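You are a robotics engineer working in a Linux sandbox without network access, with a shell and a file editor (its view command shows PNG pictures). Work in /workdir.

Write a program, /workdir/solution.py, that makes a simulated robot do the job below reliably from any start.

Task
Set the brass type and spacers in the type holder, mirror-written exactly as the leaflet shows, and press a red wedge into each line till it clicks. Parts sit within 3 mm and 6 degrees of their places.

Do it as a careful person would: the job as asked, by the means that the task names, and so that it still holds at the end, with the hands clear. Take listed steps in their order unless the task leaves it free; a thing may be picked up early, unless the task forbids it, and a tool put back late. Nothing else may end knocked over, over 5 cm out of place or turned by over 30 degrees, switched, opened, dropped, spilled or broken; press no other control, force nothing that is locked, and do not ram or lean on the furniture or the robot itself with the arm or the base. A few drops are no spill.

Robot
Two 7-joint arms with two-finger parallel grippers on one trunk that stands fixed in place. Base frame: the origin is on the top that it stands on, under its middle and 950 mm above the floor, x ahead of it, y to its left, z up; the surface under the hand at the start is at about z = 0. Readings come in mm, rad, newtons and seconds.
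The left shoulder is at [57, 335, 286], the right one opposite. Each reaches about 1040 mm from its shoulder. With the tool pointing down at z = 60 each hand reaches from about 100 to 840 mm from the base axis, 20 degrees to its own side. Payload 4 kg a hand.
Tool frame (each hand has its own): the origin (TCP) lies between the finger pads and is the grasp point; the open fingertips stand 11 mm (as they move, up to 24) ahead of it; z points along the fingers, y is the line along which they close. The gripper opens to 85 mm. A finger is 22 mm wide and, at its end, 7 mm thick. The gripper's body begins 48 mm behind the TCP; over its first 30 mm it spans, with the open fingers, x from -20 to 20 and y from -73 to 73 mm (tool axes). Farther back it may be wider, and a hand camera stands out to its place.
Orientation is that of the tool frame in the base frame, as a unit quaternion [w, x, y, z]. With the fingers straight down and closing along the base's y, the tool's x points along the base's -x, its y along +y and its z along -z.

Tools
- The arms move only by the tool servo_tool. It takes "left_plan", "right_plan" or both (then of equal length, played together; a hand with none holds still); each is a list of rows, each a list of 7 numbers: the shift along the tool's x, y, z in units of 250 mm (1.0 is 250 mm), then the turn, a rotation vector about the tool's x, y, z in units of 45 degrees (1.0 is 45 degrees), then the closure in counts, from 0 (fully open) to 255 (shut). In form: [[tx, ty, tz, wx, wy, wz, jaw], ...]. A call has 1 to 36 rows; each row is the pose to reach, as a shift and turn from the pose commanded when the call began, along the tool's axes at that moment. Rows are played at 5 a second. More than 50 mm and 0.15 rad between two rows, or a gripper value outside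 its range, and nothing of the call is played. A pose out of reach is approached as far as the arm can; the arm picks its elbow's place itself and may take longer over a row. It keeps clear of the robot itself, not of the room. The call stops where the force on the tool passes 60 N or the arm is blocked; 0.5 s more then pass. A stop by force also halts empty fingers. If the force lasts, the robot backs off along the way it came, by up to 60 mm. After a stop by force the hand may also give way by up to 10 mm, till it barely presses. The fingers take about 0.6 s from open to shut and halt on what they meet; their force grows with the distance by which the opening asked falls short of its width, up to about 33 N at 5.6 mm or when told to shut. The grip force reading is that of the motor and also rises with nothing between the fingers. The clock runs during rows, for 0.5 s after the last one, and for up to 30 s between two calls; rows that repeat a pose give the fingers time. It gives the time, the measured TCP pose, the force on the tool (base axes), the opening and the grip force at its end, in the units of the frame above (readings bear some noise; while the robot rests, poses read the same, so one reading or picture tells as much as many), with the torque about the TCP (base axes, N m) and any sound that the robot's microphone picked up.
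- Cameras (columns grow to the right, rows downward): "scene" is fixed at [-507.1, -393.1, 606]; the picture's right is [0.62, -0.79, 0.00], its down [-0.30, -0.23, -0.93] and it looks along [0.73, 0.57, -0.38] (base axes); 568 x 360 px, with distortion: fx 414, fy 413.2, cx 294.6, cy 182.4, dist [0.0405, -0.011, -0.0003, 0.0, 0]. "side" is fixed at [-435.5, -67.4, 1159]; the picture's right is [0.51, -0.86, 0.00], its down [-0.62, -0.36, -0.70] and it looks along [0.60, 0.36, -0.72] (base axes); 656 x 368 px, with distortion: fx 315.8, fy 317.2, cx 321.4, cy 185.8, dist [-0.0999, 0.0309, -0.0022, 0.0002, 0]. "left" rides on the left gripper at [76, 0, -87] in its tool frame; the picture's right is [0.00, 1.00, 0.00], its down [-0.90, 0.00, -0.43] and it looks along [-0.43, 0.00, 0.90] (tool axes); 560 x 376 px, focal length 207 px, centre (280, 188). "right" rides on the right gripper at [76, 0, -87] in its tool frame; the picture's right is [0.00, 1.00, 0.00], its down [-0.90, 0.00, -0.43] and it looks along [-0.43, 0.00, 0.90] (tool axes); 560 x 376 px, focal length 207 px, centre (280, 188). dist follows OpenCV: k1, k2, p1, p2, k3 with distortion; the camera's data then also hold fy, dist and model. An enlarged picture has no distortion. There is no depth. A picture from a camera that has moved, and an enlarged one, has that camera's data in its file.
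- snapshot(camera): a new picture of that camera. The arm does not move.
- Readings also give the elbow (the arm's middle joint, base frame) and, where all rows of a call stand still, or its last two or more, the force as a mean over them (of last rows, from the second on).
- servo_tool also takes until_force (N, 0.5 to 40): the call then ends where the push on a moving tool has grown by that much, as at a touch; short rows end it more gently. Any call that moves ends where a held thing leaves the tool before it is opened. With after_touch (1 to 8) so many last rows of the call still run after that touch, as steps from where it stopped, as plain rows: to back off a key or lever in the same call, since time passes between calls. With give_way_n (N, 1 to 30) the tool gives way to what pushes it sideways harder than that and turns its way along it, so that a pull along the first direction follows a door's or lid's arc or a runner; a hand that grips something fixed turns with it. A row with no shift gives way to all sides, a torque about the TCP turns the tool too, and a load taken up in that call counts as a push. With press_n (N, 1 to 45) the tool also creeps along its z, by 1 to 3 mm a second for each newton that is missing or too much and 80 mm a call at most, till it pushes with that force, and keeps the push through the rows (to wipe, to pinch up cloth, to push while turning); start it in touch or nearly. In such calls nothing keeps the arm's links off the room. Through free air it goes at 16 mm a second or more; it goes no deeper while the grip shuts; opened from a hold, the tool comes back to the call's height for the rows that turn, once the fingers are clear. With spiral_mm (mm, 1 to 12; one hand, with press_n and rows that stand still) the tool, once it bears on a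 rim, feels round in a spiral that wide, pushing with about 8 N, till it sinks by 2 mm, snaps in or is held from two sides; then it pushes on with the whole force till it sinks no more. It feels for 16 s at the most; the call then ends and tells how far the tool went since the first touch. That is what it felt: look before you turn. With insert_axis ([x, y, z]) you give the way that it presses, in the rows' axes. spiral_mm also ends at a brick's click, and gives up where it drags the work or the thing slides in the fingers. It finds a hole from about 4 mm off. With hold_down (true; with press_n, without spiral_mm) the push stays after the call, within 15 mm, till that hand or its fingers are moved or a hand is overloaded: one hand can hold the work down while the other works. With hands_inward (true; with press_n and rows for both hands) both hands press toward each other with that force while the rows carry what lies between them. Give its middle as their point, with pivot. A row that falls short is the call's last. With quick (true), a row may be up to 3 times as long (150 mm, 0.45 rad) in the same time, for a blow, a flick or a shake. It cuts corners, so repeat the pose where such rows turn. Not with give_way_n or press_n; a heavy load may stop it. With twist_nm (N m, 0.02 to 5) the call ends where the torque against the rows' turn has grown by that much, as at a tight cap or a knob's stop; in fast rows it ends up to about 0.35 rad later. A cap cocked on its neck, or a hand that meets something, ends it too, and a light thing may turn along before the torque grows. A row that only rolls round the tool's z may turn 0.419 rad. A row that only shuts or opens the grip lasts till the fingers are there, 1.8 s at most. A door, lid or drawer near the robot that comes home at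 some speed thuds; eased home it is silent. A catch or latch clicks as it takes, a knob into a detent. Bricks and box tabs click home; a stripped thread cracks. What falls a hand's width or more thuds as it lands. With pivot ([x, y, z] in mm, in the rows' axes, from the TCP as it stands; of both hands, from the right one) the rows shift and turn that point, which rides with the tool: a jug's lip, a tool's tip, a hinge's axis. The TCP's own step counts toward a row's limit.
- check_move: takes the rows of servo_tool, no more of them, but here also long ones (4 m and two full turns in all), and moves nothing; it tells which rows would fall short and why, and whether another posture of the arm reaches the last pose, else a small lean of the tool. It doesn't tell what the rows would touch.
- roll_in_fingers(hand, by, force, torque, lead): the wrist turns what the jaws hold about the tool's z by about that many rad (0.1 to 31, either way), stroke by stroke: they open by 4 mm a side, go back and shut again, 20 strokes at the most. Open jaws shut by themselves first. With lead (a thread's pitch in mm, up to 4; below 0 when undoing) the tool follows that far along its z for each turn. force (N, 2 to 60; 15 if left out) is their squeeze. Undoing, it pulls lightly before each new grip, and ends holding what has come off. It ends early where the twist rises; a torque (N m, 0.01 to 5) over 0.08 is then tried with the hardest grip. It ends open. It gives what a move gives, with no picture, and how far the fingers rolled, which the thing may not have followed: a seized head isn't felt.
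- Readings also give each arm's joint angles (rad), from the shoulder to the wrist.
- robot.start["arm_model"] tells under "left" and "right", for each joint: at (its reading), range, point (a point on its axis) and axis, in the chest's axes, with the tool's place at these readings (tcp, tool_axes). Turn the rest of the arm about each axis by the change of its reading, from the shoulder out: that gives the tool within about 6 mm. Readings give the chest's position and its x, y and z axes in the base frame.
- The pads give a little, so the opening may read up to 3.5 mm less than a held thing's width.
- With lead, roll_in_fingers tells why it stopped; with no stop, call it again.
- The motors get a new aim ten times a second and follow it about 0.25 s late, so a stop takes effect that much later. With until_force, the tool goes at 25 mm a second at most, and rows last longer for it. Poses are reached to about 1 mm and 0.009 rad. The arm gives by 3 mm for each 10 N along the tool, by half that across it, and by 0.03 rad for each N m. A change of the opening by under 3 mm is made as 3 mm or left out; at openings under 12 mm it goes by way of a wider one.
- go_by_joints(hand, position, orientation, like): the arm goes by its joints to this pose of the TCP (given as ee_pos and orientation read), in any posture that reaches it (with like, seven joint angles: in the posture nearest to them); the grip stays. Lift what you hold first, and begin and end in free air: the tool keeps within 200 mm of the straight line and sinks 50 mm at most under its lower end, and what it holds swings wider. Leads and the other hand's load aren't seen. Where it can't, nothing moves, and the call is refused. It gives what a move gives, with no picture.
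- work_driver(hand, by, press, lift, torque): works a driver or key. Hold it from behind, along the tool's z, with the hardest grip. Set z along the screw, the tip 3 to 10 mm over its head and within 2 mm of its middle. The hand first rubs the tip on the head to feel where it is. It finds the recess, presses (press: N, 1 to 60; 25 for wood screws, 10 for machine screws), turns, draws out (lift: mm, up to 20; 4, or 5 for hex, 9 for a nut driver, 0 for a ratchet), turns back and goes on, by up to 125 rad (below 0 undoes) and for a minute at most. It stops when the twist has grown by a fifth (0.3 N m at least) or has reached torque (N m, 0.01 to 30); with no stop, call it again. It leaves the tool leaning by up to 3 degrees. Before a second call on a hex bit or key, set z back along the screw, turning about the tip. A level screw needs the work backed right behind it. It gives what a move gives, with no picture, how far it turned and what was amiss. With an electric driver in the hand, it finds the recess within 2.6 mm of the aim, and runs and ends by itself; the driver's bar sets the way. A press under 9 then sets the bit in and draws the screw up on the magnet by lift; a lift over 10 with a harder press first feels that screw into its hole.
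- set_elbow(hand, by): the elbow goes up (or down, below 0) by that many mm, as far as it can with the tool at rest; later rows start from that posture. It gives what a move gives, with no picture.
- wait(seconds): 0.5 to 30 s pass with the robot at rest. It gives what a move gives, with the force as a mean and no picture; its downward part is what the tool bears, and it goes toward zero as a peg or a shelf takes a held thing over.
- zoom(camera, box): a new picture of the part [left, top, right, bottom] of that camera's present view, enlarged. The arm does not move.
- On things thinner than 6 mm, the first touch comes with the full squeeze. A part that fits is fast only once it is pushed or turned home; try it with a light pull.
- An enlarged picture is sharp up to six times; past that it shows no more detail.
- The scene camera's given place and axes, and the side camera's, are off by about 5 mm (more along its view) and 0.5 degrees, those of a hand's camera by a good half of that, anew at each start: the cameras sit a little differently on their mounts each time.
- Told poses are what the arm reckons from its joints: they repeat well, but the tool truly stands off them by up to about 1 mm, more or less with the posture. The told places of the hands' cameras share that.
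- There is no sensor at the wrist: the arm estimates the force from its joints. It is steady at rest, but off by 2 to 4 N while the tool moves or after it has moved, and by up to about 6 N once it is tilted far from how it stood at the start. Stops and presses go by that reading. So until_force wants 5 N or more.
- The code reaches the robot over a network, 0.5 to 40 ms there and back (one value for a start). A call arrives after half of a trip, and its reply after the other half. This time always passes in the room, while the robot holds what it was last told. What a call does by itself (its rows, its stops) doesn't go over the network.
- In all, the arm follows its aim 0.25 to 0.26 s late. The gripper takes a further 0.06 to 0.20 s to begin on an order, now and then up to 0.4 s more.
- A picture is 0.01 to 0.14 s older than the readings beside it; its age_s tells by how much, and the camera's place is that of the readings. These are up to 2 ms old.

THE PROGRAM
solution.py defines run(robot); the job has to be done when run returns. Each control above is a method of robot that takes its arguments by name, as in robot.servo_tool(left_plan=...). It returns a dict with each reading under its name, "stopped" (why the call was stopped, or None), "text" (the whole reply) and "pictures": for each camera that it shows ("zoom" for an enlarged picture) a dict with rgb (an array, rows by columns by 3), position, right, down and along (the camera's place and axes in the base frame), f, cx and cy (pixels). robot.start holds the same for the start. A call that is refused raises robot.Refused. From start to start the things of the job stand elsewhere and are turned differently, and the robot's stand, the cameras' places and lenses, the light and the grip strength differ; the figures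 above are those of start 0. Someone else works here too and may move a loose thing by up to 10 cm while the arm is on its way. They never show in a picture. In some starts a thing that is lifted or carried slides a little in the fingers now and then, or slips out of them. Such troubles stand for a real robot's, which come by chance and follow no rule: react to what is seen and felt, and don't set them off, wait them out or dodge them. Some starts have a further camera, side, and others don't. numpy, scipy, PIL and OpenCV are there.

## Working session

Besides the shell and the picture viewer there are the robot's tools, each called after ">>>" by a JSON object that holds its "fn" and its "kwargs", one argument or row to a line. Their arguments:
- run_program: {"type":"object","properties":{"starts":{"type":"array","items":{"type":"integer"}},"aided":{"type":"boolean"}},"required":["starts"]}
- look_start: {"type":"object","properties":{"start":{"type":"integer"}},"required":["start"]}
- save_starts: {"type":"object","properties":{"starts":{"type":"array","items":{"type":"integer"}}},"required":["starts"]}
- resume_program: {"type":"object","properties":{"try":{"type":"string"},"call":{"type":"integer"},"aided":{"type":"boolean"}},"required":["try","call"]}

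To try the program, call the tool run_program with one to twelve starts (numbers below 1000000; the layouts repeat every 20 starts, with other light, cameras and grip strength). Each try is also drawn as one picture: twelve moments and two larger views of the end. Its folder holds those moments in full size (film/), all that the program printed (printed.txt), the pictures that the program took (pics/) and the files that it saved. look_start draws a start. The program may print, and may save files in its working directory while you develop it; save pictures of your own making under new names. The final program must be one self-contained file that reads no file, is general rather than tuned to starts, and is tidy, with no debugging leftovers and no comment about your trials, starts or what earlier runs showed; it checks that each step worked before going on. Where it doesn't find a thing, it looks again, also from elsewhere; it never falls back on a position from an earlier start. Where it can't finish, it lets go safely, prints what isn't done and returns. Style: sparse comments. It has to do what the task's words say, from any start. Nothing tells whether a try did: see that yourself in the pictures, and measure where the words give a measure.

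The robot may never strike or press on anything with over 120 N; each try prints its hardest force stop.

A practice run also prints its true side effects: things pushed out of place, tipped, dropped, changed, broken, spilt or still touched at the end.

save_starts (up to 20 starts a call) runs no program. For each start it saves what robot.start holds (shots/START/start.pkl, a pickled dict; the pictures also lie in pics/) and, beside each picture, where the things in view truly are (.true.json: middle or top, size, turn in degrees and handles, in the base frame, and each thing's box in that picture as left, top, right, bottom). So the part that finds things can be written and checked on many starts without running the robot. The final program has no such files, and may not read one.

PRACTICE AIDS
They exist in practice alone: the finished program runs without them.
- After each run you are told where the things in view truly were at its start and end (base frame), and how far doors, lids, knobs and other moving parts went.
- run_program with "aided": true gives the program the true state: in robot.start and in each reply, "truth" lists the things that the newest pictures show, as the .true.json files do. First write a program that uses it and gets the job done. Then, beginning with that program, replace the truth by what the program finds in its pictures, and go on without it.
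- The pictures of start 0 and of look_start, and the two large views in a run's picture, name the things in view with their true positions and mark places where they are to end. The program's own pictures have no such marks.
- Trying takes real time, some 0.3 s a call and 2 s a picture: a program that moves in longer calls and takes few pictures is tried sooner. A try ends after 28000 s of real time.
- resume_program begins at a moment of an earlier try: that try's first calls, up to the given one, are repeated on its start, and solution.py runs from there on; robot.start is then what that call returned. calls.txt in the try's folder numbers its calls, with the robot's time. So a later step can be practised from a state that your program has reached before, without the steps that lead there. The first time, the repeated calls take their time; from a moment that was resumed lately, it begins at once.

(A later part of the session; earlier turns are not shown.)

View /workdir/o.png

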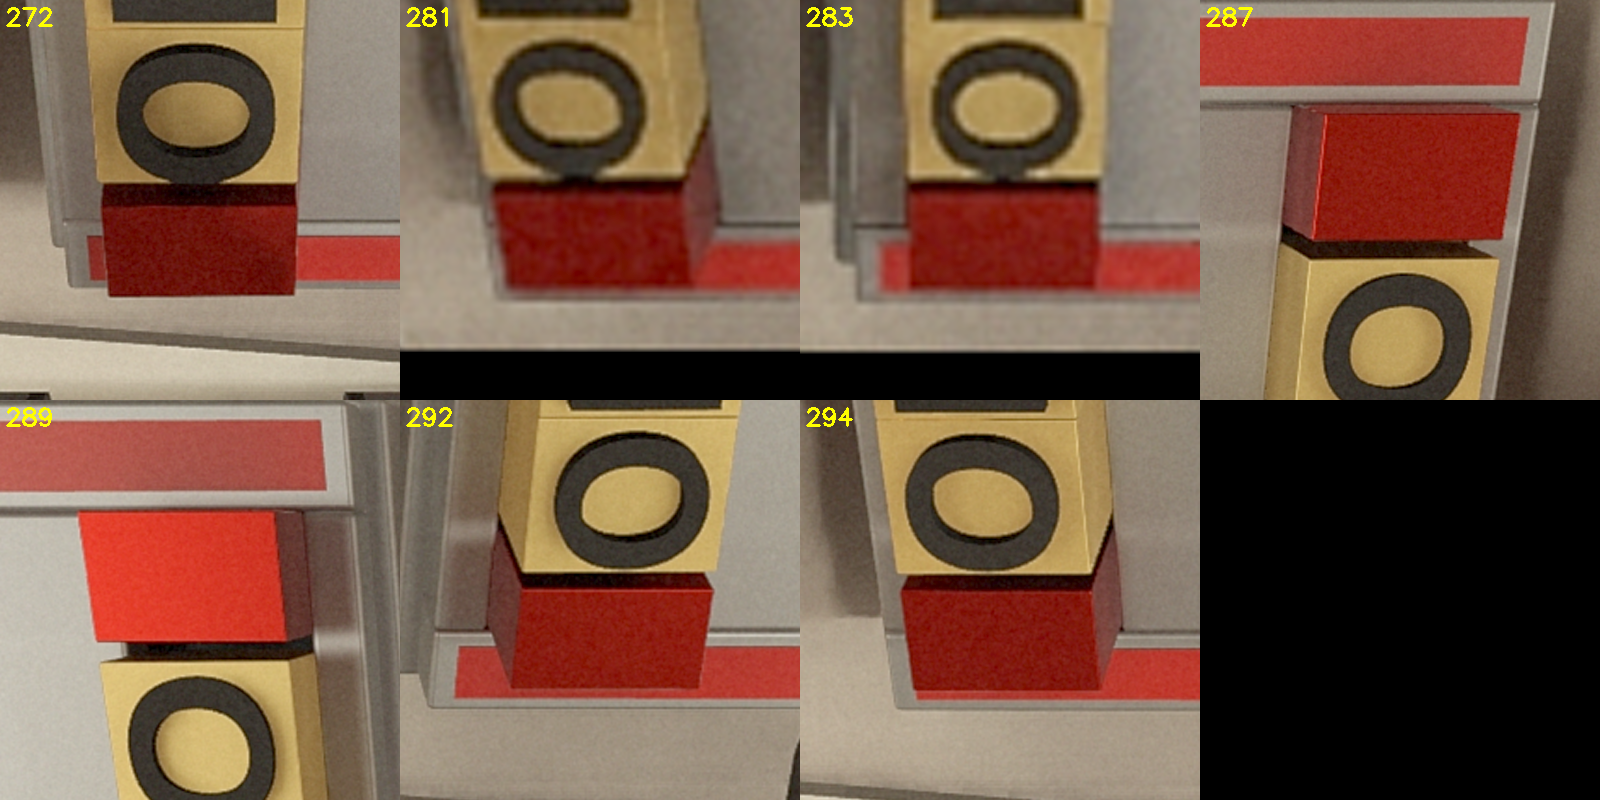

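```bash
cd /workdir && awk -F'[][ ]' '$2>=66 && $2<=262' runs/029_start85/log.txt | grep -v "  found" | cut -c1-190; echo ...; awk -F'[][ ]' '$2>=505 && $2<=560' runs/029_start85/log.txt | grep -v "  found" | cut -c1-190
```

```text
[68 598] closed 20.80 21.00 -0.20 [ 0.1   0.11 -0.19] [1.2 1.1 0.8]
[70 609] TEXT ['stopped in row 7 (left hand): the held thing left the tool; the commanded pose is now the measured one']
[71 612] LOST U 0.00 [339.53 -75.44  55.8 ]
[72 615] MISHAP the U slipped out of the fingers
[72 615] ===== U
[89 794]   first R sc 63 m 0.65 at [259.9 -35.3   9.6] up [ 1. -0.  0.] lean 1 low 0.8 yaw -35
[91 840]   examined R sc 68 m 0.61 at [259.8 -35.3   9.3] up [ 1. -0.  0.] lean 0 low 0.6 yaw -35 True
[100 892]   first I sc 64 m 0.62 at [294.8 -89.4  17.2] up [-1.  -0.1  0.2] lean 15 low 9.4 yaw 111
[103 939]   examined I sc 70 m 0.59 at [294.7 -89.5  17.6] up [1.  0.1 0.2] lean 15 low 9.8 yaw -69 True
[113 994]   examined wide sc 62 m 0.69 at [ 352.5 -184.5   19.4] up [-0. -0.  1.] lean 1 low 9.2 yaw 90 True
[121 1080]   examined wide sc 60 m 0.68 at [305.2  15.4  19.4] up [ 0. -0.  1.] lean 0 low 9.3 yaw 90 True
[129 1170]   first U sc 50 m 0.59 at [ 306.7 -114.2   24.2] up [ 0.  -0.8 -0.6] lean 37 low 9.3 yaw 38
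[131 1237]   examined U sc 48 m 0.60 at [ 306.6 -113.9   24.2] up [ 0.   0.6 -0.8] lean 36 low 9.2 yaw 37 True
[131 1238] plan U 133.41 ('[0.   7.87 3.9 ] [ 11.8  11.8 -89.4]', 161, 25.25, np.True_) [500.15 159.53  12.65] [ 142.8 -109.6    0. ]
[133 1251] hover U sc 51 m 0.69 at [ 306.4 -113.5   24.2] up [ 0.   0.6 -0.8] lean 36 low 9.2 yaw 37 shift [-0.17  0.42 -0.  ] -0.12
[136 1261] closed 16.10 16.25 0.05 [-0.11 -0.11 -0.19] [-0.8  1.3  2.3]
[139 1284] hold 0.77 0.77 [-0.47 -0.22  0.07] [-0.5  0.  -0. ] across 0.52 gap 16.10
[141 1293] put [-0.62  0.15  0.07] [1.6 0.9 3. ]
[143 1298] ===== U
[152 1325]   examined U sc 51 m 0.66 at [500.4 159.   12.8] up [ 0.  0. -1.] lean 0 low 0.1 yaw -75 True
[152 1328] plan U 132.94 ('[-3.89  0.    0.44] [ 54.1   0.  171.7]', 117, 30.0, np.True_) [500.15 159.53   8.12] [-69.3  69.3  69.3]
[154 1348] hover U sc 41 m 0.61 at [500.1 160.2  12.7] up [-0. -0. -1.] lean 0 low -0.0 yaw -75 shift [-0.27  1.22  0.  ] -0.08
[157 1355] closed 20.80 21.00 0.00 [-0.01  0.34  0.08] [2.1 1.7 1.9]
[161 1395] hold 0.76 0.76 [-0.04 -0.    0.11] [0.  1.1 0. ] across 0.11 gap 20.80
[163 1402] put [ 0.36  0.48 -0.61] [2.2 0.2 3.2]
[165 1410] ===== U
[177 1483]   first S sc 45 m 0.55 at [500.7 159.7   8.7] up [-1. -0. -0.] lean 2 low 0.5 yaw -0
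[181 1565]   examined U sc 50 m 0.55 at [500.7 159.8   8.7] up [ 1.  0. -0.] lean 1 low 0.5 yaw -90 True
[181 1566] plan U 110.78 ('[-1.72  0.   -0.25] [ -0. -90.  -0.]', 210, 30.0, np.True_) [500.15 204.53   8.12] [ 58.1 -75.7  58.1]
[183 1580] hover U sc 101 m 0.69 at [500.5 159.3   8.1] up [1. 0. 0.] lean 0 low 0.0 yaw -90 shift [-0.15 -0.49  0.  ] -0.48
[186 1588] closed 20.80 21.00 0.00 [-0.09 -0.24 -0.1 ] [0.8 0.4 0.9]
[190 1622] hold 0.77 0.77 [ 0.17 -0.33 -0.24] [0. 1. 0.] across 0.44 gap 20.80
[192 1630] put [0.47 0.13 0.18] [1.4 0.3 2.2]
[194 1636] ===== U
[205 1704]   first U sc 55 m 0.54 at [500.4 204.    8.7] up [ 1. -0. -0.] lean 0 low 0.5 yaw 75
[207 1750]   examined U sc 64 m 0.55 at [500.5 204.    8.8] up [1. 0. 0.] lean 0 low 0.6 yaw 75 True
[207 1751] plan U 41.48 ('[2.18 0.   1.26] [  -0. -125.   -0.]', 113, 30.0, np.True_) [500.15 204.53  10.75] [ -0.  -0. -90.]
[209 1772] hover U sc -125 m 0.12 at [500.4 204.    8.1] up [ 1.  0. -0.] lean 0 low 0.0 yaw 76 shift [-0.13 -0.02  0.  ] 0.60
[209 1772] MISHAP the U is not where it was seen
[209 1772] ===== U
[228 1877]   examined thin sc 32 m 0.60 at [ 299.9 -137.6   19.5] up [-0.  0.  1.] lean 0 low 9.5 yaw -40 True
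[241 1954] channel 0.83 0.85 [-0.26 -0.    0.04] [-0.  0.  0.]
[249 2007]   first U sc 65 m 0.61 at [520.9 132.2   8.6] up [ 1. -0.  0.] lean 1 low 0.3 yaw 71
[251 2022]   examined U sc 76 m 0.63 at [520.9 132.2   8.8] up [ 1. -0.  0.] lean 1 low 0.4 yaw 71 True
[251 2023] plan U 42.00 ('[ 4.3   0.   -0.68] [169.1   0.  -61.6]', 107, 30.0, np.True_) [500.15 204.53  10.75] [ -0.  -0. -90.]
[254 2055] hover U sc 68 m 0.70 at [520.  132.5   8.1] up [ 1.  0. -0.] lean 0 low -0.0 yaw 71 shift [-0.83  0.33 -0.  ] 0.12
[257 2063] closed 20.80 21.00 0.00 [-0.01 -0.33  0.52] [ 3.1 -0.2  4.5]
[261 2102] hold 0.70 0.70 [-0.13  0.    0.52] [ 0.  -0.2  0. ] across 0.54 gap 20.80
...
[506 3488] hold 0.76 0.76 [-0.    0.39  0.  ] [-0.  -0.1 -0. ] across 0.39 gap 20.80
[506 3488] channel 0.62 0.29 [-0.31 -0.12  0.01] [-0.  0. -0.]
[508 3502] holder 0.63 [375.04 188.56   0.  ] -88.00
[508 3502] holder match 0.67
[510 3517] hold 0.75 0.75 [-0.18  0.1   0.12] [-0.  0. -0.] across 0.23 gap 20.80
[510 3517] channel 0.60 0.26 [-0.46 -0.14  0.01] [-0.  0. -0.]
[512 3529] holder 0.61 [375.08 190.09   0.  ] -88.00
[512 3529] holder match 0.68
[514 3544] hold 0.77 0.77 [ 0.07 -0.18 -0.05] [ 0.  -0.2  0. ] across 0.20 gap 20.80
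[514 3544] channel 0.59 0.21 [-0.48  0.07  0.01] [-0.   0.   0.1]
[516 3556] holder 0.62 [374.83 188.32   0.  ] -88.00
[516 3556] holder match 0.67
[518 3569] hold 0.74 0.74 [-0.27 -0.03  0.18] [-0.   0.2 -0. ] across 0.32 gap 20.80
[518 3569] channel 0.60 0.28 [-0.46 -0.06  0.01] [-0.   0.   0.1]
[520 3582] holder 0.65 [374.85 190.     0.  ] -88.00
[520 3582] holder match 0.68
[522 3596] hold 0.76 0.76 [ 0.34  0.33 -0.23] [-0.   0.1  0. ] across 0.53 gap 20.80
[522 3596] channel 0.61 0.24 [-0.43  0.16  0.01] [-0.  0. -0.]
[524 3607] holder 0.63 [374.81 190.19   0.  ] -88.00
[524 3607] holder match 0.68
[524 3607] MISHAP the M could not be lined up with its place
[524 3607] ===== M
[526 3622] hold 0.74 0.74 [-0.5  -0.09 -2.91] [-0.   0.5 -0. ] across 1.19 gap 20.80
[528 3629] put [ 0.48 -0.44  0.34] [0.9 0.1 0.1]
[541 3685]   examined M sc 174 m 0.69 at [500.4 203.7  11.4] up [-0.  0.  1.] lean 0 low 0.5 yaw -90 True
[541 3685] plan M 2.77 ('[-2.6   0.    1.25] [180.   0.   0.]', 176, 29.0, np.True_) None
[543 3696] hover M sc 169 m 0.72 at [500.5 204.2  10.8] up [-0. -0.  1.] lean 0 low 0.0 yaw -90 shift [0.08 0.54 0.  ] -0.15
[546 3704] closed 20.80 21.00 0.00 [-0.04 -0.36  0.  ] [0.5 0.6 0.8]
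[549 3726] hold 0.74 0.74 [-0.07  0.58  0.05] [0.  0.4 0. ] across 0.58 gap 20.80
[549 3726] channel 0.58 0.20 [-0.37  0.01  0.01] [-0.  0.  0.]
[551 3743] holder 0.64 [374.97 188.33   0.  ] -88.00
[551 3743] holder match 0.68
[553 3763] hold 0.74 0.74 [ 0.58 -0.03 -0.39] [0.  1.4 0. ] across 0.70 gap 20.80
[553 3763] channel 0.64 0.33 [-0.48 -0.02  0.  ] [-0.   0.   0.1]
[555 3777] holder 0.62 [373.06 189.88   0.  ] -88.00
[555 3777] holder match 0.68
[557 3792] hold 0.76 0.76 [ 0.36 -0.02 -0.23] [-0.  -0.3 -0. ] across 0.43 gap 20.80
[557 3792] channel 0.62 0.27 [-0.27  0.47  0.  ] [-0.  0.  0.]
[559 3806] holder 0.64 [374.67 190.15   0.  ] -88.00
[559 3806] holder match 0.68
```

```bash
cd /workdir && sed -n 1,68p dev/p1.py; sed -n 175,240p dev/p1.py; grep -h "\] channel" runs/029_start85/log.txt | awk '{printf "%s/%s/%s ", substr($1,2),$4,$5}'; echo; for d in runs/02[0-9]_*/log.txt; do grep -h "\] channel" $d | awk -v d=$d 'NF>10 && $5 !~ /\[/ {n++; if(m==""||$5<m)m=$5; if($5<0.45)k++} END{if(n)printf "%s n=%d min=%s low=%d\n",d,n,m,k}'; done
```

```text
# ---------------------------------------------------------------- seeing

LOOSE, RESTING = (10, 10, 5, 0.15, 0.15, 0.3), (10, 10, 0.03, 3e-4, 3e-4, 0.3)
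GRIPPED, PINCHED = (1, 0.4, 3, 0.003, 0.03, 0.003), (3, 0.4, 3, 0.003, 0.1, 0.003)


class View:
    """A hand camera's picture; mount is the camera's true pose in its told frame."""

    def __init__(self, picture, mount, balance=1.0):
        axes = np.stack([picture[k] for k in ("right", "down", "along")], 1)
        self.told = Pose(picture["position"], Rotation.from_matrix(axes).as_matrix())
        self.pose = self.told * mount
        self.f, self.centre = picture["f"], np.array([picture["cx"], picture["cy"]]) - 0.5
        self.rgb = cv2.GaussianBlur((picture["rgb"] * balance).astype(np.float32), (0, 0), 0.7)
        r, g, b = np.moveaxis(self.rgb, -1, 0)
        chroma = [cv2.GaussianBlur(c, (0, 0), 0.7) for c in (1.8 * (r - g), 1.2 * (g - b))]
        self.tone = np.dstack([0.35 * r + 0.5 * g + 0.15 * b + 20] + chroma)
        self.size = np.array(self.rgb.shape[1::-1])
        self.screens = []

    def pixels(self, points):
        q = (points - self.pose.p) @ self.pose.R
        return self.centre + self.f * q[..., :2] / np.maximum(q[..., 2:], 1.0)

    def pixel_size(self, point):
        return float((point - self.pose.p) @ self.pose.R[:, 2]) / self.f

    def sees(self, points, screens=()):
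        uv = self.pixels(points)
        seen = np.all((uv > 2) & (uv < self.size - 3), -1)
        for pose, half in (*self.screens, *screens):
            eye = (self.pose.p - pose.p) @ pose.R
            rays = (points - self.pose.p) @ pose.R + 1e-9
            a, b = (-half - eye) / rays, (half - eye) / rays
            enter, leave = np.minimum(a, b).max(-1), np.maximum(a, b).min(-1)
            seen &= (enter > leave) | (enter > 0.995)
        return seen

    def sample(self, image, points):
        uv = self.pixels(points).astype(np.float32)
        return cv2.remap(image, uv[..., 0], uv[..., 1], cv2.INTER_LINEAR, borderMode=cv2.BORDER_REPLICATE)

    def find_edges(self, points, along, dark, reach):
        """For each model point: its search direction, the offset (mm) of the edge seen, its strength."""
        normal = unit(np.cross(along, points - self.pose.p))
        pixel = self.pixel_size(points.mean(0))
        step = max(pixel / 2, reach / 10)
        gap = max(1, round(pixel / step))
        count = int(reach / step) + gap + 2
        offsets = np.arange(-count, count + 1) * step
        band = points[:, None] + offsets[:, None] * normal[:, None]
        profile = sum(self.sample(self.tone, band + k * along[:, None]) for k in (-0.4, 0, 0.4))
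        change = (profile[:, 2 * gap:] - profile[:, :-2 * gap]) / profile[..., :1].mean(1, keepdims=True)
        offsets = offsets[gap:-gap]
        side = np.sign(np.sum(normal * dark, 1))[:, None]
        darkening = -side * (change[..., 0] + 0.3 * change[..., 2])
        strength = np.where(side == 0, np.linalg.norm(change, axis=2), np.maximum(darkening, 0))
        inner = strength[:, 1:-1]
        peaks = (inner >= strength[:, :-2]) & (inner > strength[:, 2:])
        merit = peaks * inner / (inner + 0.15) * np.exp(-(offsets[1:-1] / reach) ** 2)
        k, i = merit.argmax(1) + 1, np.arange(len(points))
        a, b, c = strength[i, k - 1], strength[i, k], strength[i, k + 1]
        offset = offsets[k] + step * np.clip(0.5 * (a - c) / np.minimum(a - 2 * b + c, -1e-6), -0.5, 0.5)
        return normal, offset, b * peaks[i, k - 1]

        up = squared(self.pose.R)[:, 2]
        R = spin(np.arccos(min(1, up[2])) * unit(np.cross(up, EZ))) @ self.pose.R
        return Pose([*spot[:2], -(self.shape.corners @ R[2]).min()], R)

    def evidence(self, view, reach, screens):
        points, along, lengths, dark = self.shape.outline(self.pose.inv()(view.pose.p))
        points = self.pose(points)
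        normal, offset, strength = view.find_edges(points, along @ self.pose.R.T, dark @ self.pose.R.T, reach)
        if self.shape.colour == "grey":
            # Bare steel mirrors what it stands on, so its edges are faint, the low ones most of all.
            strength, lengths = 1.6 * strength, lengths * np.where(points[:, 2] < self.pose.p[2] - 3, 0.5, 1)
        return points, normal, offset, strength / (strength + 0.07), lengths * view.sees(points, screens)

    def fit(self, views, reaches=(3, 2, 1.2, 0.8, 0.6), screens=(), play=LOOSE, axes=np.eye(3)):
        """Draws the pose onto the edges seen; play says how free it is along and about the axes."""
        start, both = self.pose, np.kron(np.eye(2), axes)
        stiffness = both @ np.diag(np.array(play) ** -2.0) @ both.T
        for reach in reaches:
            A, b = stiffness, -stiffness @ np.r_[self.pose.p - start.p, turn_of(self.pose.R @ start.R.T)]
            for view in views:
                points, normal, offset, clarity, lengths = self.evidence(view, reach, screens)
                weight = lengths * clarity ** 2 / (1 + (2.5 * offset / reach) ** 2) / reach ** 2
                J = np.c_[normal, np.cross(points - self.pose.p, normal)]
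                A, b = A + J.T @ (J * weight[:, None]), b + J.T @ (weight * offset)
            step = np.linalg.solve(A, b)
            self.pose = self.pose.moved(step[:3], step[3:])
        return self.judge(views, screens)

    def judge(self, views, screens=(), across=None):
        """Sets match (the share of the outline seen, or of the part across an axis) and score (to rank guesses by)."""
        found = total = ink = 0.0
        for view in views:
            slack = 0.15 + 0.5 * view.pixel_size(self.pose.p)
            _, normal, offset, clarity, lengths = self.evidence(view, 2 * slack, screens)
            if across is not None:
                lengths = 2 * lengths * (np.abs(normal @ across) > 0.5)
            found += lengths @ (clarity * np.exp(-0.5 * (offset / slack) ** 2))
            total += lengths.sum()
            ink += self.ink_score(view, screens)
        self.match = found / max(total, 40.0)
        self.score = (found - 0.3 * total + ink) / max(len(views), 1)
        return self

    def ink_score(self, view, screens):
        """How well the black in the view agrees with the raised letter."""
        shape, eye = self.shape, self.pose.inv()(view.pose.p)
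        if shape.glyph is None:
            return 0.0
        slant = unit(eye - shape.half[2] * EZ)[2]
        if slant < 0.3:
            points = self.pose(shape.face[shape.behind_ink(shape.face, 1e4 * EZ)] + 0.6 * RELIEF * EZ)
            seen = view.sees(points, [(self.pose, shape.half + 0.3), *screens])
            if seen.sum() < 20:
                return 0.0
            body = self.pose.p + 5 * unit(view.pose.p - self.pose.p)
            red = view.sample(view.rgb, np.vstack([body, points[seen]])[None])[0, :, 0]
            return 30 * (np.mean(red[1:] < 0.25 * red[0] + 18) - 0.5) * min(1, 3 * seen.mean())
        points = self.pose(shape.face)
        seen = view.sees(points, screens)
        if seen.mean() < 0.5:
            return 0.0
        black = shape.behind_ink(shape.face, eye)[seen]
        gold = view.sample(view.rgb, points[None, seen])[0] @ [1, 0, -0.8]
        return 200 * slant * (-unit(black - black.mean()) @ unit(gold - gold.mean()) - 0.55)


241/0.83/0.85 284/0.83/0.92 290/0.80/0.78 375/0.86/0.87 381/0.82/0.77 389/0.83/0.80 395/0.80/0.79 403/0.82/0.80 409/0.79/0.73 417/0.82/0.77 423/0.80/0.75 478/0.80/0.69 484/0.79/0.74 492/0.73/0.50 498/0.81/0.79 506/0.62/0.29 510/0.60/0.26 514/0.59/0.21 518/0.60/0.28 522/0.61/0.24 549/0.58/0.20 553/0.64/0.33 557/0.62/0.27 561/0.63/0.35 567/0.74/0.51 575/0.51/0.36 581/0.68/0.65 598/0.69/0.73 603/0.67/0.70 615/0.70/0.63 621/0.72/0.67 629/0.67/0.59 635/0.72/0.67 643/0.68/0.62 649/0.72/0.66 657/0.68/0.63 663/0.68/0.63 671/0.64/0.61 677/0.65/0.62 685/0.57/0.50 691/0.66/0.62 699/0.52/0.45 705/0.64/0.60 713/0.56/0.52 719/0.58/0.55 780/0.69/0.71 785/0.63/0.68 795/0.59/0.53 
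runs/020_start41/log.txt n=37 min=0.60 low=0
runs/020_start64/log.txt n=14 min=0.69 low=0
runs/020_start69/log.txt n=82 min=0.68 low=0
runs/020_start74/log.txt n=19 min=0.72 low=0
runs/021_start60/log.txt n=43 min=0.71 low=0
runs/021_start61/log.txt n=52 min=0.64 low=0
runs/021_start63/log.txt n=43 min=0.65 low=0
runs/021_start65/log.txt n=39 min=0.52 low=0
runs/021_start66/log.txt n=40 min=0.50 low=0
runs/021_start67/log.txt n=40 min=0.62 low=0
runs/022_start41/log.txt n=46 min=0.04 low=2
runs/022_start64/log.txt n=51 min=0.66 low=0
runs/022_start69/log.txt n=47 min=0.10 low=1
runs/022_start74/log.txt n=48 min=0.17 low=2
runs/023_start67/log.txt n=5 min=0.68 low=0
runs/024_start67/log.txt n=37 min=0.49 low=0
runs/025_start58/log.txt n=39 min=0.38 low=2
runs/025_start68/log.txt n=41 min=0.60 low=0
runs/025_start70/log.txt n=39 min=0.59 low=0
runs/025_start71/log.txt n=41 min=0.47 low=0
runs/025_start72/log.txt n=41 min=0.55 low=0
runs/025_start73/log.txt n=39 min=0.58 low=0
runs/028_start62/log.txt n=5 min=0.67 low=0
runs/029_start83/log.txt n=39 min=0.70 low=0
runs/029_start85/log.txt n=48 min=0.20 low=10
runs/029_start86/log.txt n=39 min=0.64 low=0
runs/029_start87/log.txt n=39 min=0.47 low=0
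runs/029_start89/log.txt n=39 min=0.56 low=0
runs/029_start96/log.txt n=42 min=0.67 low=0
```

```bash
cd /workdir && ls runs/029_start85 | grep state | tr '\n' ' '; cat > t41.py <<'E'
from lib import *
d='runs/029_start85'; fs=sorted(glob.glob(d+'/state_*'),key=lambda s:s[-8:]); T=[]
for n in (506,514,557,'prev'):
    if n=='prev': n=max(k for k in (int(f[-8:-4]) for f in glob.glob(d+'/view*')) if k<int(max(f for f in fs if int(f[-8:-4])<506 and 'S_' in f)[-8:-4]))
    S=state([f for f in fs if int(f[-8:-4])<n][-1]); v=view(d,n); F=S.holder.shape
    screens=[(S.holder.pose*p.pose,p.shape.half) for p in F.pieces]; seen=Piece(F,S.holder.pose).fit([v],screens=screens,play=RESTING)
    pts,normal,off,cl,ln=seen.evidence(v,1.0,screens); I=draw(v,k=1.5); ac=np.abs(normal@seen.pose.R[:,0])>0.8
    for u,c,o,a in zip((v.pixels(pts)+.5)*1.5-.5,cl,off,ac):
        if a: cv2.circle(I,tuple(np.int32(u)),2,(0,int(255*c),int(255*(1-c))),-1)
    print(n,seen.match,seen.judge([v],screens,across=seen.pose.R[:,0]).match); T.append(I)
cv2.imwrite('o.png',np.vstack([np.hstack(T[:2]),np.hstack(T[2:])]))
E
python t41.py
```

```text
state_2_0705.pkl state_A_0409.pkl state_B_0395.pkl state_I_0484.pkl state_M_0567.pkl state_M_0663.pkl state_N_0423.pkl state_O_0581.pkl state_O_0649.pkl state_O_0677.pkl state_R_0381.pkl state_S_0498.pkl state_T_0635.pkl state_U_0290.pkl state_start_0063.pkl state_thin_0691.pkl state_wedge_0607.pkl state_wedge_0790.pkl state_wide_0621.pkl state_wide_0719.pkl 506 0.49015727555760946 0.270607940260502
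514 0.5610647949674396 0.43015132369349934
557 0.6219184889194619 0.4694821330853161
492 0.628077447812315 0.5018650644479892
```

View /workdir/o.png

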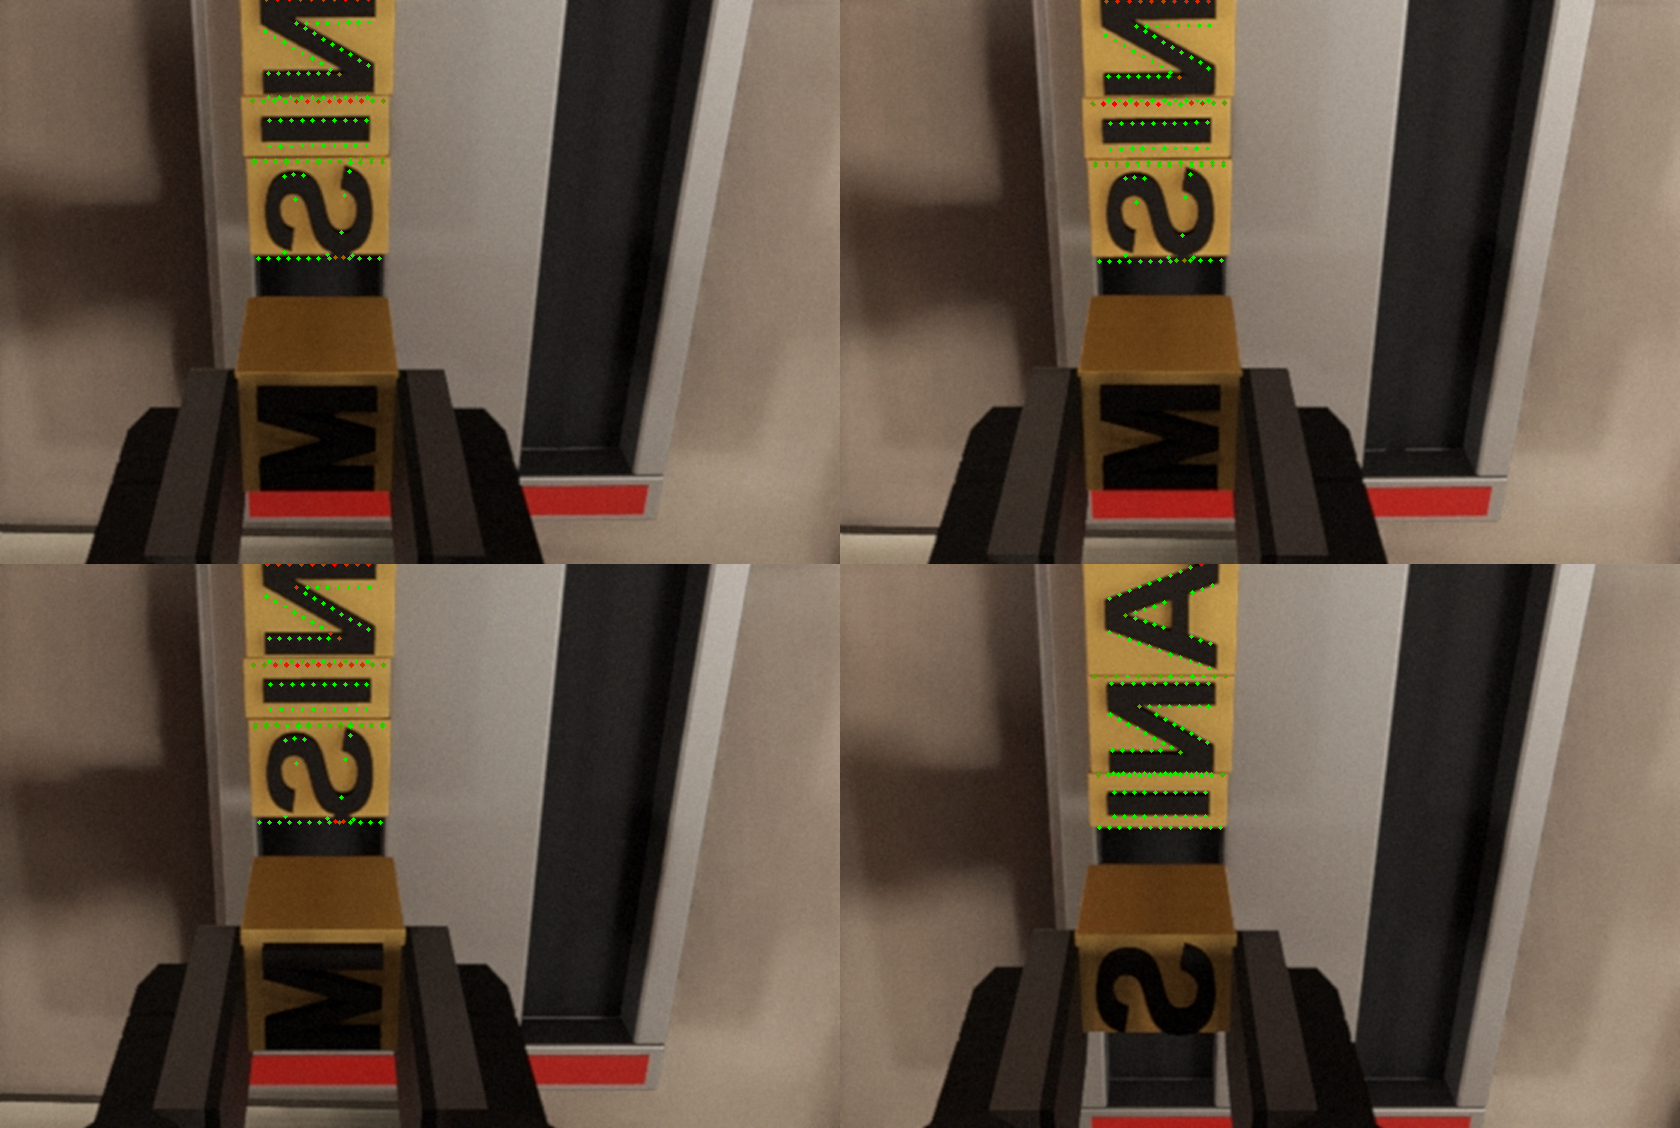

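```bash
cd /workdir && cat > t42.py <<'E'
from lib import *
import re
for d in sys.argv[1:]:
    fs=sorted(glob.glob(d+'/state_*'),key=lambda s:s[-8:]); S=state(fs[-1]); H0=state(fs[0]).holder.pose; log_=open(d+'/log.txt').read()
    still=[float(m) for m in re.findall(r'still \S+ \S+ \[ *(\S+)',log_)][-19:]
    gaps=[]
    for pieces in S.holder.shape.lines:
        w=np.array([2*p.shape.half[0] for p in pieces]); gaps+=list(80.5-np.cumsum(w)+w/2-[p.pose.p[0] for p in pieces])
    f=lambda a:' '.join('%4.1f'%x for x in a)
    print(d[5:]); print('  model gap',f(gaps))
    if len(still)==19==len(gaps): print('  seen gap ',f(np.array(gaps)-still))
    print('  holder dx',f([H0.inv()(state(g).holder.pose.p)[0] for g in fs[1:]]))
E
python t42.py runs/029* runs/025_start58 runs/025_start7[0-3] runs/021_start6[56]
```

```text
029_start83
  model gap  0.2  0.3  0.5  0.7  0.8  0.9  1.0  1.1  1.1  2.7  0.3  0.6  0.9  0.9  1.0  1.0  1.2  1.2  3.1
  seen gap   0.1  0.3  0.4  0.7  0.7  0.7  0.9  1.0  1.2  3.2  0.4  0.3  0.6  0.8  0.9  0.8  1.3  1.3  3.4
  holder dx  0.3 -0.0 -0.0  0.3  0.3  0.2  0.2  0.1 -0.2 -0.3  0.1  0.1  0.2  0.2  0.3  0.3  0.3  0.1 -0.1
029_start85
  model gap  0.9  0.9  1.2  1.2  1.2  1.2  1.2  1.2  1.2  2.5  0.5  1.1  1.4  1.5  1.6  1.6  1.6  1.6  2.5
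  seen gap   0.3  0.4  0.6  1.0  1.0  0.9  1.2  1.3  1.6  2.9  0.4  0.4  0.8  1.0  1.2  1.3  1.4  1.8  3.3
  holder dx -0.2 -0.2  0.1  0.1  0.5  0.2  0.3  0.8 -0.7 -0.6  0.1  0.4  0.3 -0.0  0.3  0.2  0.1 -0.4 -0.4
029_start86
  model gap  0.6  0.6  0.8  1.0  1.1  1.1  1.3  1.4  1.5  3.1  0.4  0.9  1.1  1.2  1.3  1.3  1.3  1.3  2.6
  seen gap   0.4  0.5  0.7  0.9  1.0  0.9  1.2  1.3  1.6  3.5  0.6  0.5  0.8  1.0  1.1  1.0  1.5  1.6  3.4
  holder dx  0.1  0.1  0.1  0.3  0.2  0.1  0.1 -0.2 -0.6 -0.1  0.3  0.3  0.4  0.3  0.2  0.2  0.2  0.0 -0.2
029_start87
  model gap  0.2  0.5  0.5  0.9  1.0  1.1  1.2  1.2  1.2  2.7  0.3  0.6  0.9  1.2  1.3  1.3  1.3  1.3  2.6
  seen gap   0.2  0.2  0.4  0.7  0.8  0.7  1.0  1.2  1.5  3.1  0.3  0.3  0.5  0.8  1.0  1.2  1.3  1.7  3.2
  holder dx  0.1  0.1  0.2  0.6  0.8  0.6  0.5  0.7  0.1 -0.1  0.0  0.4  0.4  0.6  0.4  0.5  0.7  0.5  0.3
029_start89
  model gap  0.4  0.5  0.7  0.9  1.0  1.2  1.2  1.2  1.2  2.9  0.3  0.6  0.9  1.1  1.3  1.4  1.4  1.4  2.8
  seen gap   0.2  0.3  0.5  0.8  1.0  0.8  1.1  1.3  1.5  3.4  0.4  0.3  0.6  0.8  1.0  1.3  1.3  1.8  3.4
  holder dx -0.5 -0.1 -0.1  0.1  0.2 -0.1  0.2  0.2 -0.5 -0.4 -0.2 -0.2 -0.1  0.1 -0.3 -0.1  0.2 -0.1 -0.3
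029_start96
  model gap  0.2  0.4  0.6  0.8  0.9  0.9  1.2  1.2  1.2  4.0  0.3  0.5  0.9  0.9  1.0  1.2  1.3  1.3  3.0
  seen gap   0.2  0.4  0.6  0.8  0.9  0.7  1.0  1.1  1.3  3.4  0.3  0.4  0.6  0.8  1.0  0.9  1.2  1.4  3.2
  holder dx  0.1 -0.1  0.1  0.3  0.3  0.2  0.4  0.4  0.1  0.2 -0.0  0.1  0.1  0.2  0.1  0.1  0.1 -0.0 -0.0
025_start58
  model gap  0.4  0.5  0.8  1.1  1.1  1.1  1.1  1.1  1.1  2.8  0.5  0.7  0.8  1.1  1.1  1.1  1.1  1.1  2.7
  seen gap   0.2  0.3  0.5  0.8  0.9  0.7  1.0  1.2  1.5  3.0  0.3  0.3  0.6  0.7  0.9  0.9  1.3  1.7  3.2
  holder dx  0.4  0.4  0.6  0.7  1.2  1.1  1.2  1.2 -0.1  0.5  0.6  0.9  0.7  0.8  1.1  0.7  0.8  0.2  0.4
025_start70
  model gap  0.3  0.3  0.5  1.2  1.2  1.2  1.2  1.2  1.2  2.4  0.1  0.4  0.7  0.9  1.1  1.3  1.3  1.3  2.5
  seen gap   0.3  0.3  0.5  0.8  0.8  0.7  1.0  1.1  1.3  3.0  0.5  0.3  0.5  0.8  0.9  1.1  1.2  1.6  3.1
  holder dx -0.2 -0.1 -0.2 -0.2  0.2  0.5  0.1  0.1 -0.5 -0.4 -0.2 -0.2  0.0  0.1  0.0  0.2  0.0 -0.0 -0.0
025_start71
  model gap  0.4  0.6  1.1  1.2  1.3  1.3  1.3  1.3  1.3  2.8  0.5  0.9  1.0  1.2  1.3  1.5  1.5  1.5  2.7
  seen gap   0.3  0.5  0.7  1.0  1.0  0.9  1.2  1.3  1.6  3.1  0.4  0.5  0.8  0.9  1.1  1.1  1.5  1.9  3.2
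  holder dx  0.0 -0.1  0.1  0.3  0.3  0.3  0.5  0.5 -0.0  0.1 -0.1  0.2  0.4  0.3  0.2  0.4  0.3 -0.1  0.1
025_start72
  model gap  0.3  0.8  0.8  1.1  1.2  1.2  1.2  1.2  1.2  2.5  0.3  0.9  1.0  1.4  1.4  1.6  1.6  1.6  3.0
  seen gap   0.4  0.6  0.7  0.9  1.0  0.9  1.2  1.3  1.4  3.5  0.6  0.6  0.9  1.0  1.2  1.1  1.5  1.8  3.2
  holder dx -0.0 -0.2 -0.2  0.5  0.3  0.3  0.3  0.1 -0.1 -0.1  0.1  0.0  0.3  0.2  0.6  0.3  0.5 -0.3 -0.1
025_start73
  model gap  0.6  0.6  0.8  1.1  1.1  1.2  1.3  1.3  1.3  3.0  0.3  0.8  1.0  1.1  1.3  1.3  1.3  1.3  1.6
  seen gap   0.4  0.5  0.7  1.0  1.0  0.9  1.2  1.2  1.6  3.1  0.6  0.5  0.8  0.9  1.1  1.2  1.4  1.8  1.1
  holder dx  0.1  0.1  0.2  0.5  0.5  0.3  0.6  0.2  0.3  0.3  0.2  0.2  0.3  0.1  0.4  0.5  0.4  0.2  0.1
021_start65
  model gap  0.4  0.4  0.6  1.0  1.2  1.3  1.3  1.3  1.3  2.8  0.2  0.6  0.8  1.0  1.2  1.4  1.4  1.4  2.6
  seen gap   0.3  0.4  0.6  0.9  0.9  0.8  1.1  1.2  1.5  3.0  0.4  0.4  0.7  0.8  1.0  1.1  1.3  1.8  3.1
  holder dx -0.1  0.0  0.1  0.1 -0.0  0.2  0.2  0.4 -0.1 -0.1  0.3  0.0  0.1  0.2  0.4  0.1  0.2 -0.3  0.0
021_start66
  model gap  0.6  0.7  0.9  1.2  1.2  1.2  1.2  1.2  1.2  2.6  0.3  0.8  1.0  1.2  1.3  1.4  1.4  1.4  2.8
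  seen gap   0.4  0.5  0.7  0.9  1.0  0.9  1.1  1.2  1.4  3.4  0.5  0.5  0.8  0.9  1.1  1.0  1.5  1.6  3.4
  holder dx  0.1  0.5  0.4  0.3  0.7  0.8  0.8  0.6  0.0  0.0  0.3  0.4  0.3  0.5  0.6  0.3  0.4  0.3  0.3
```

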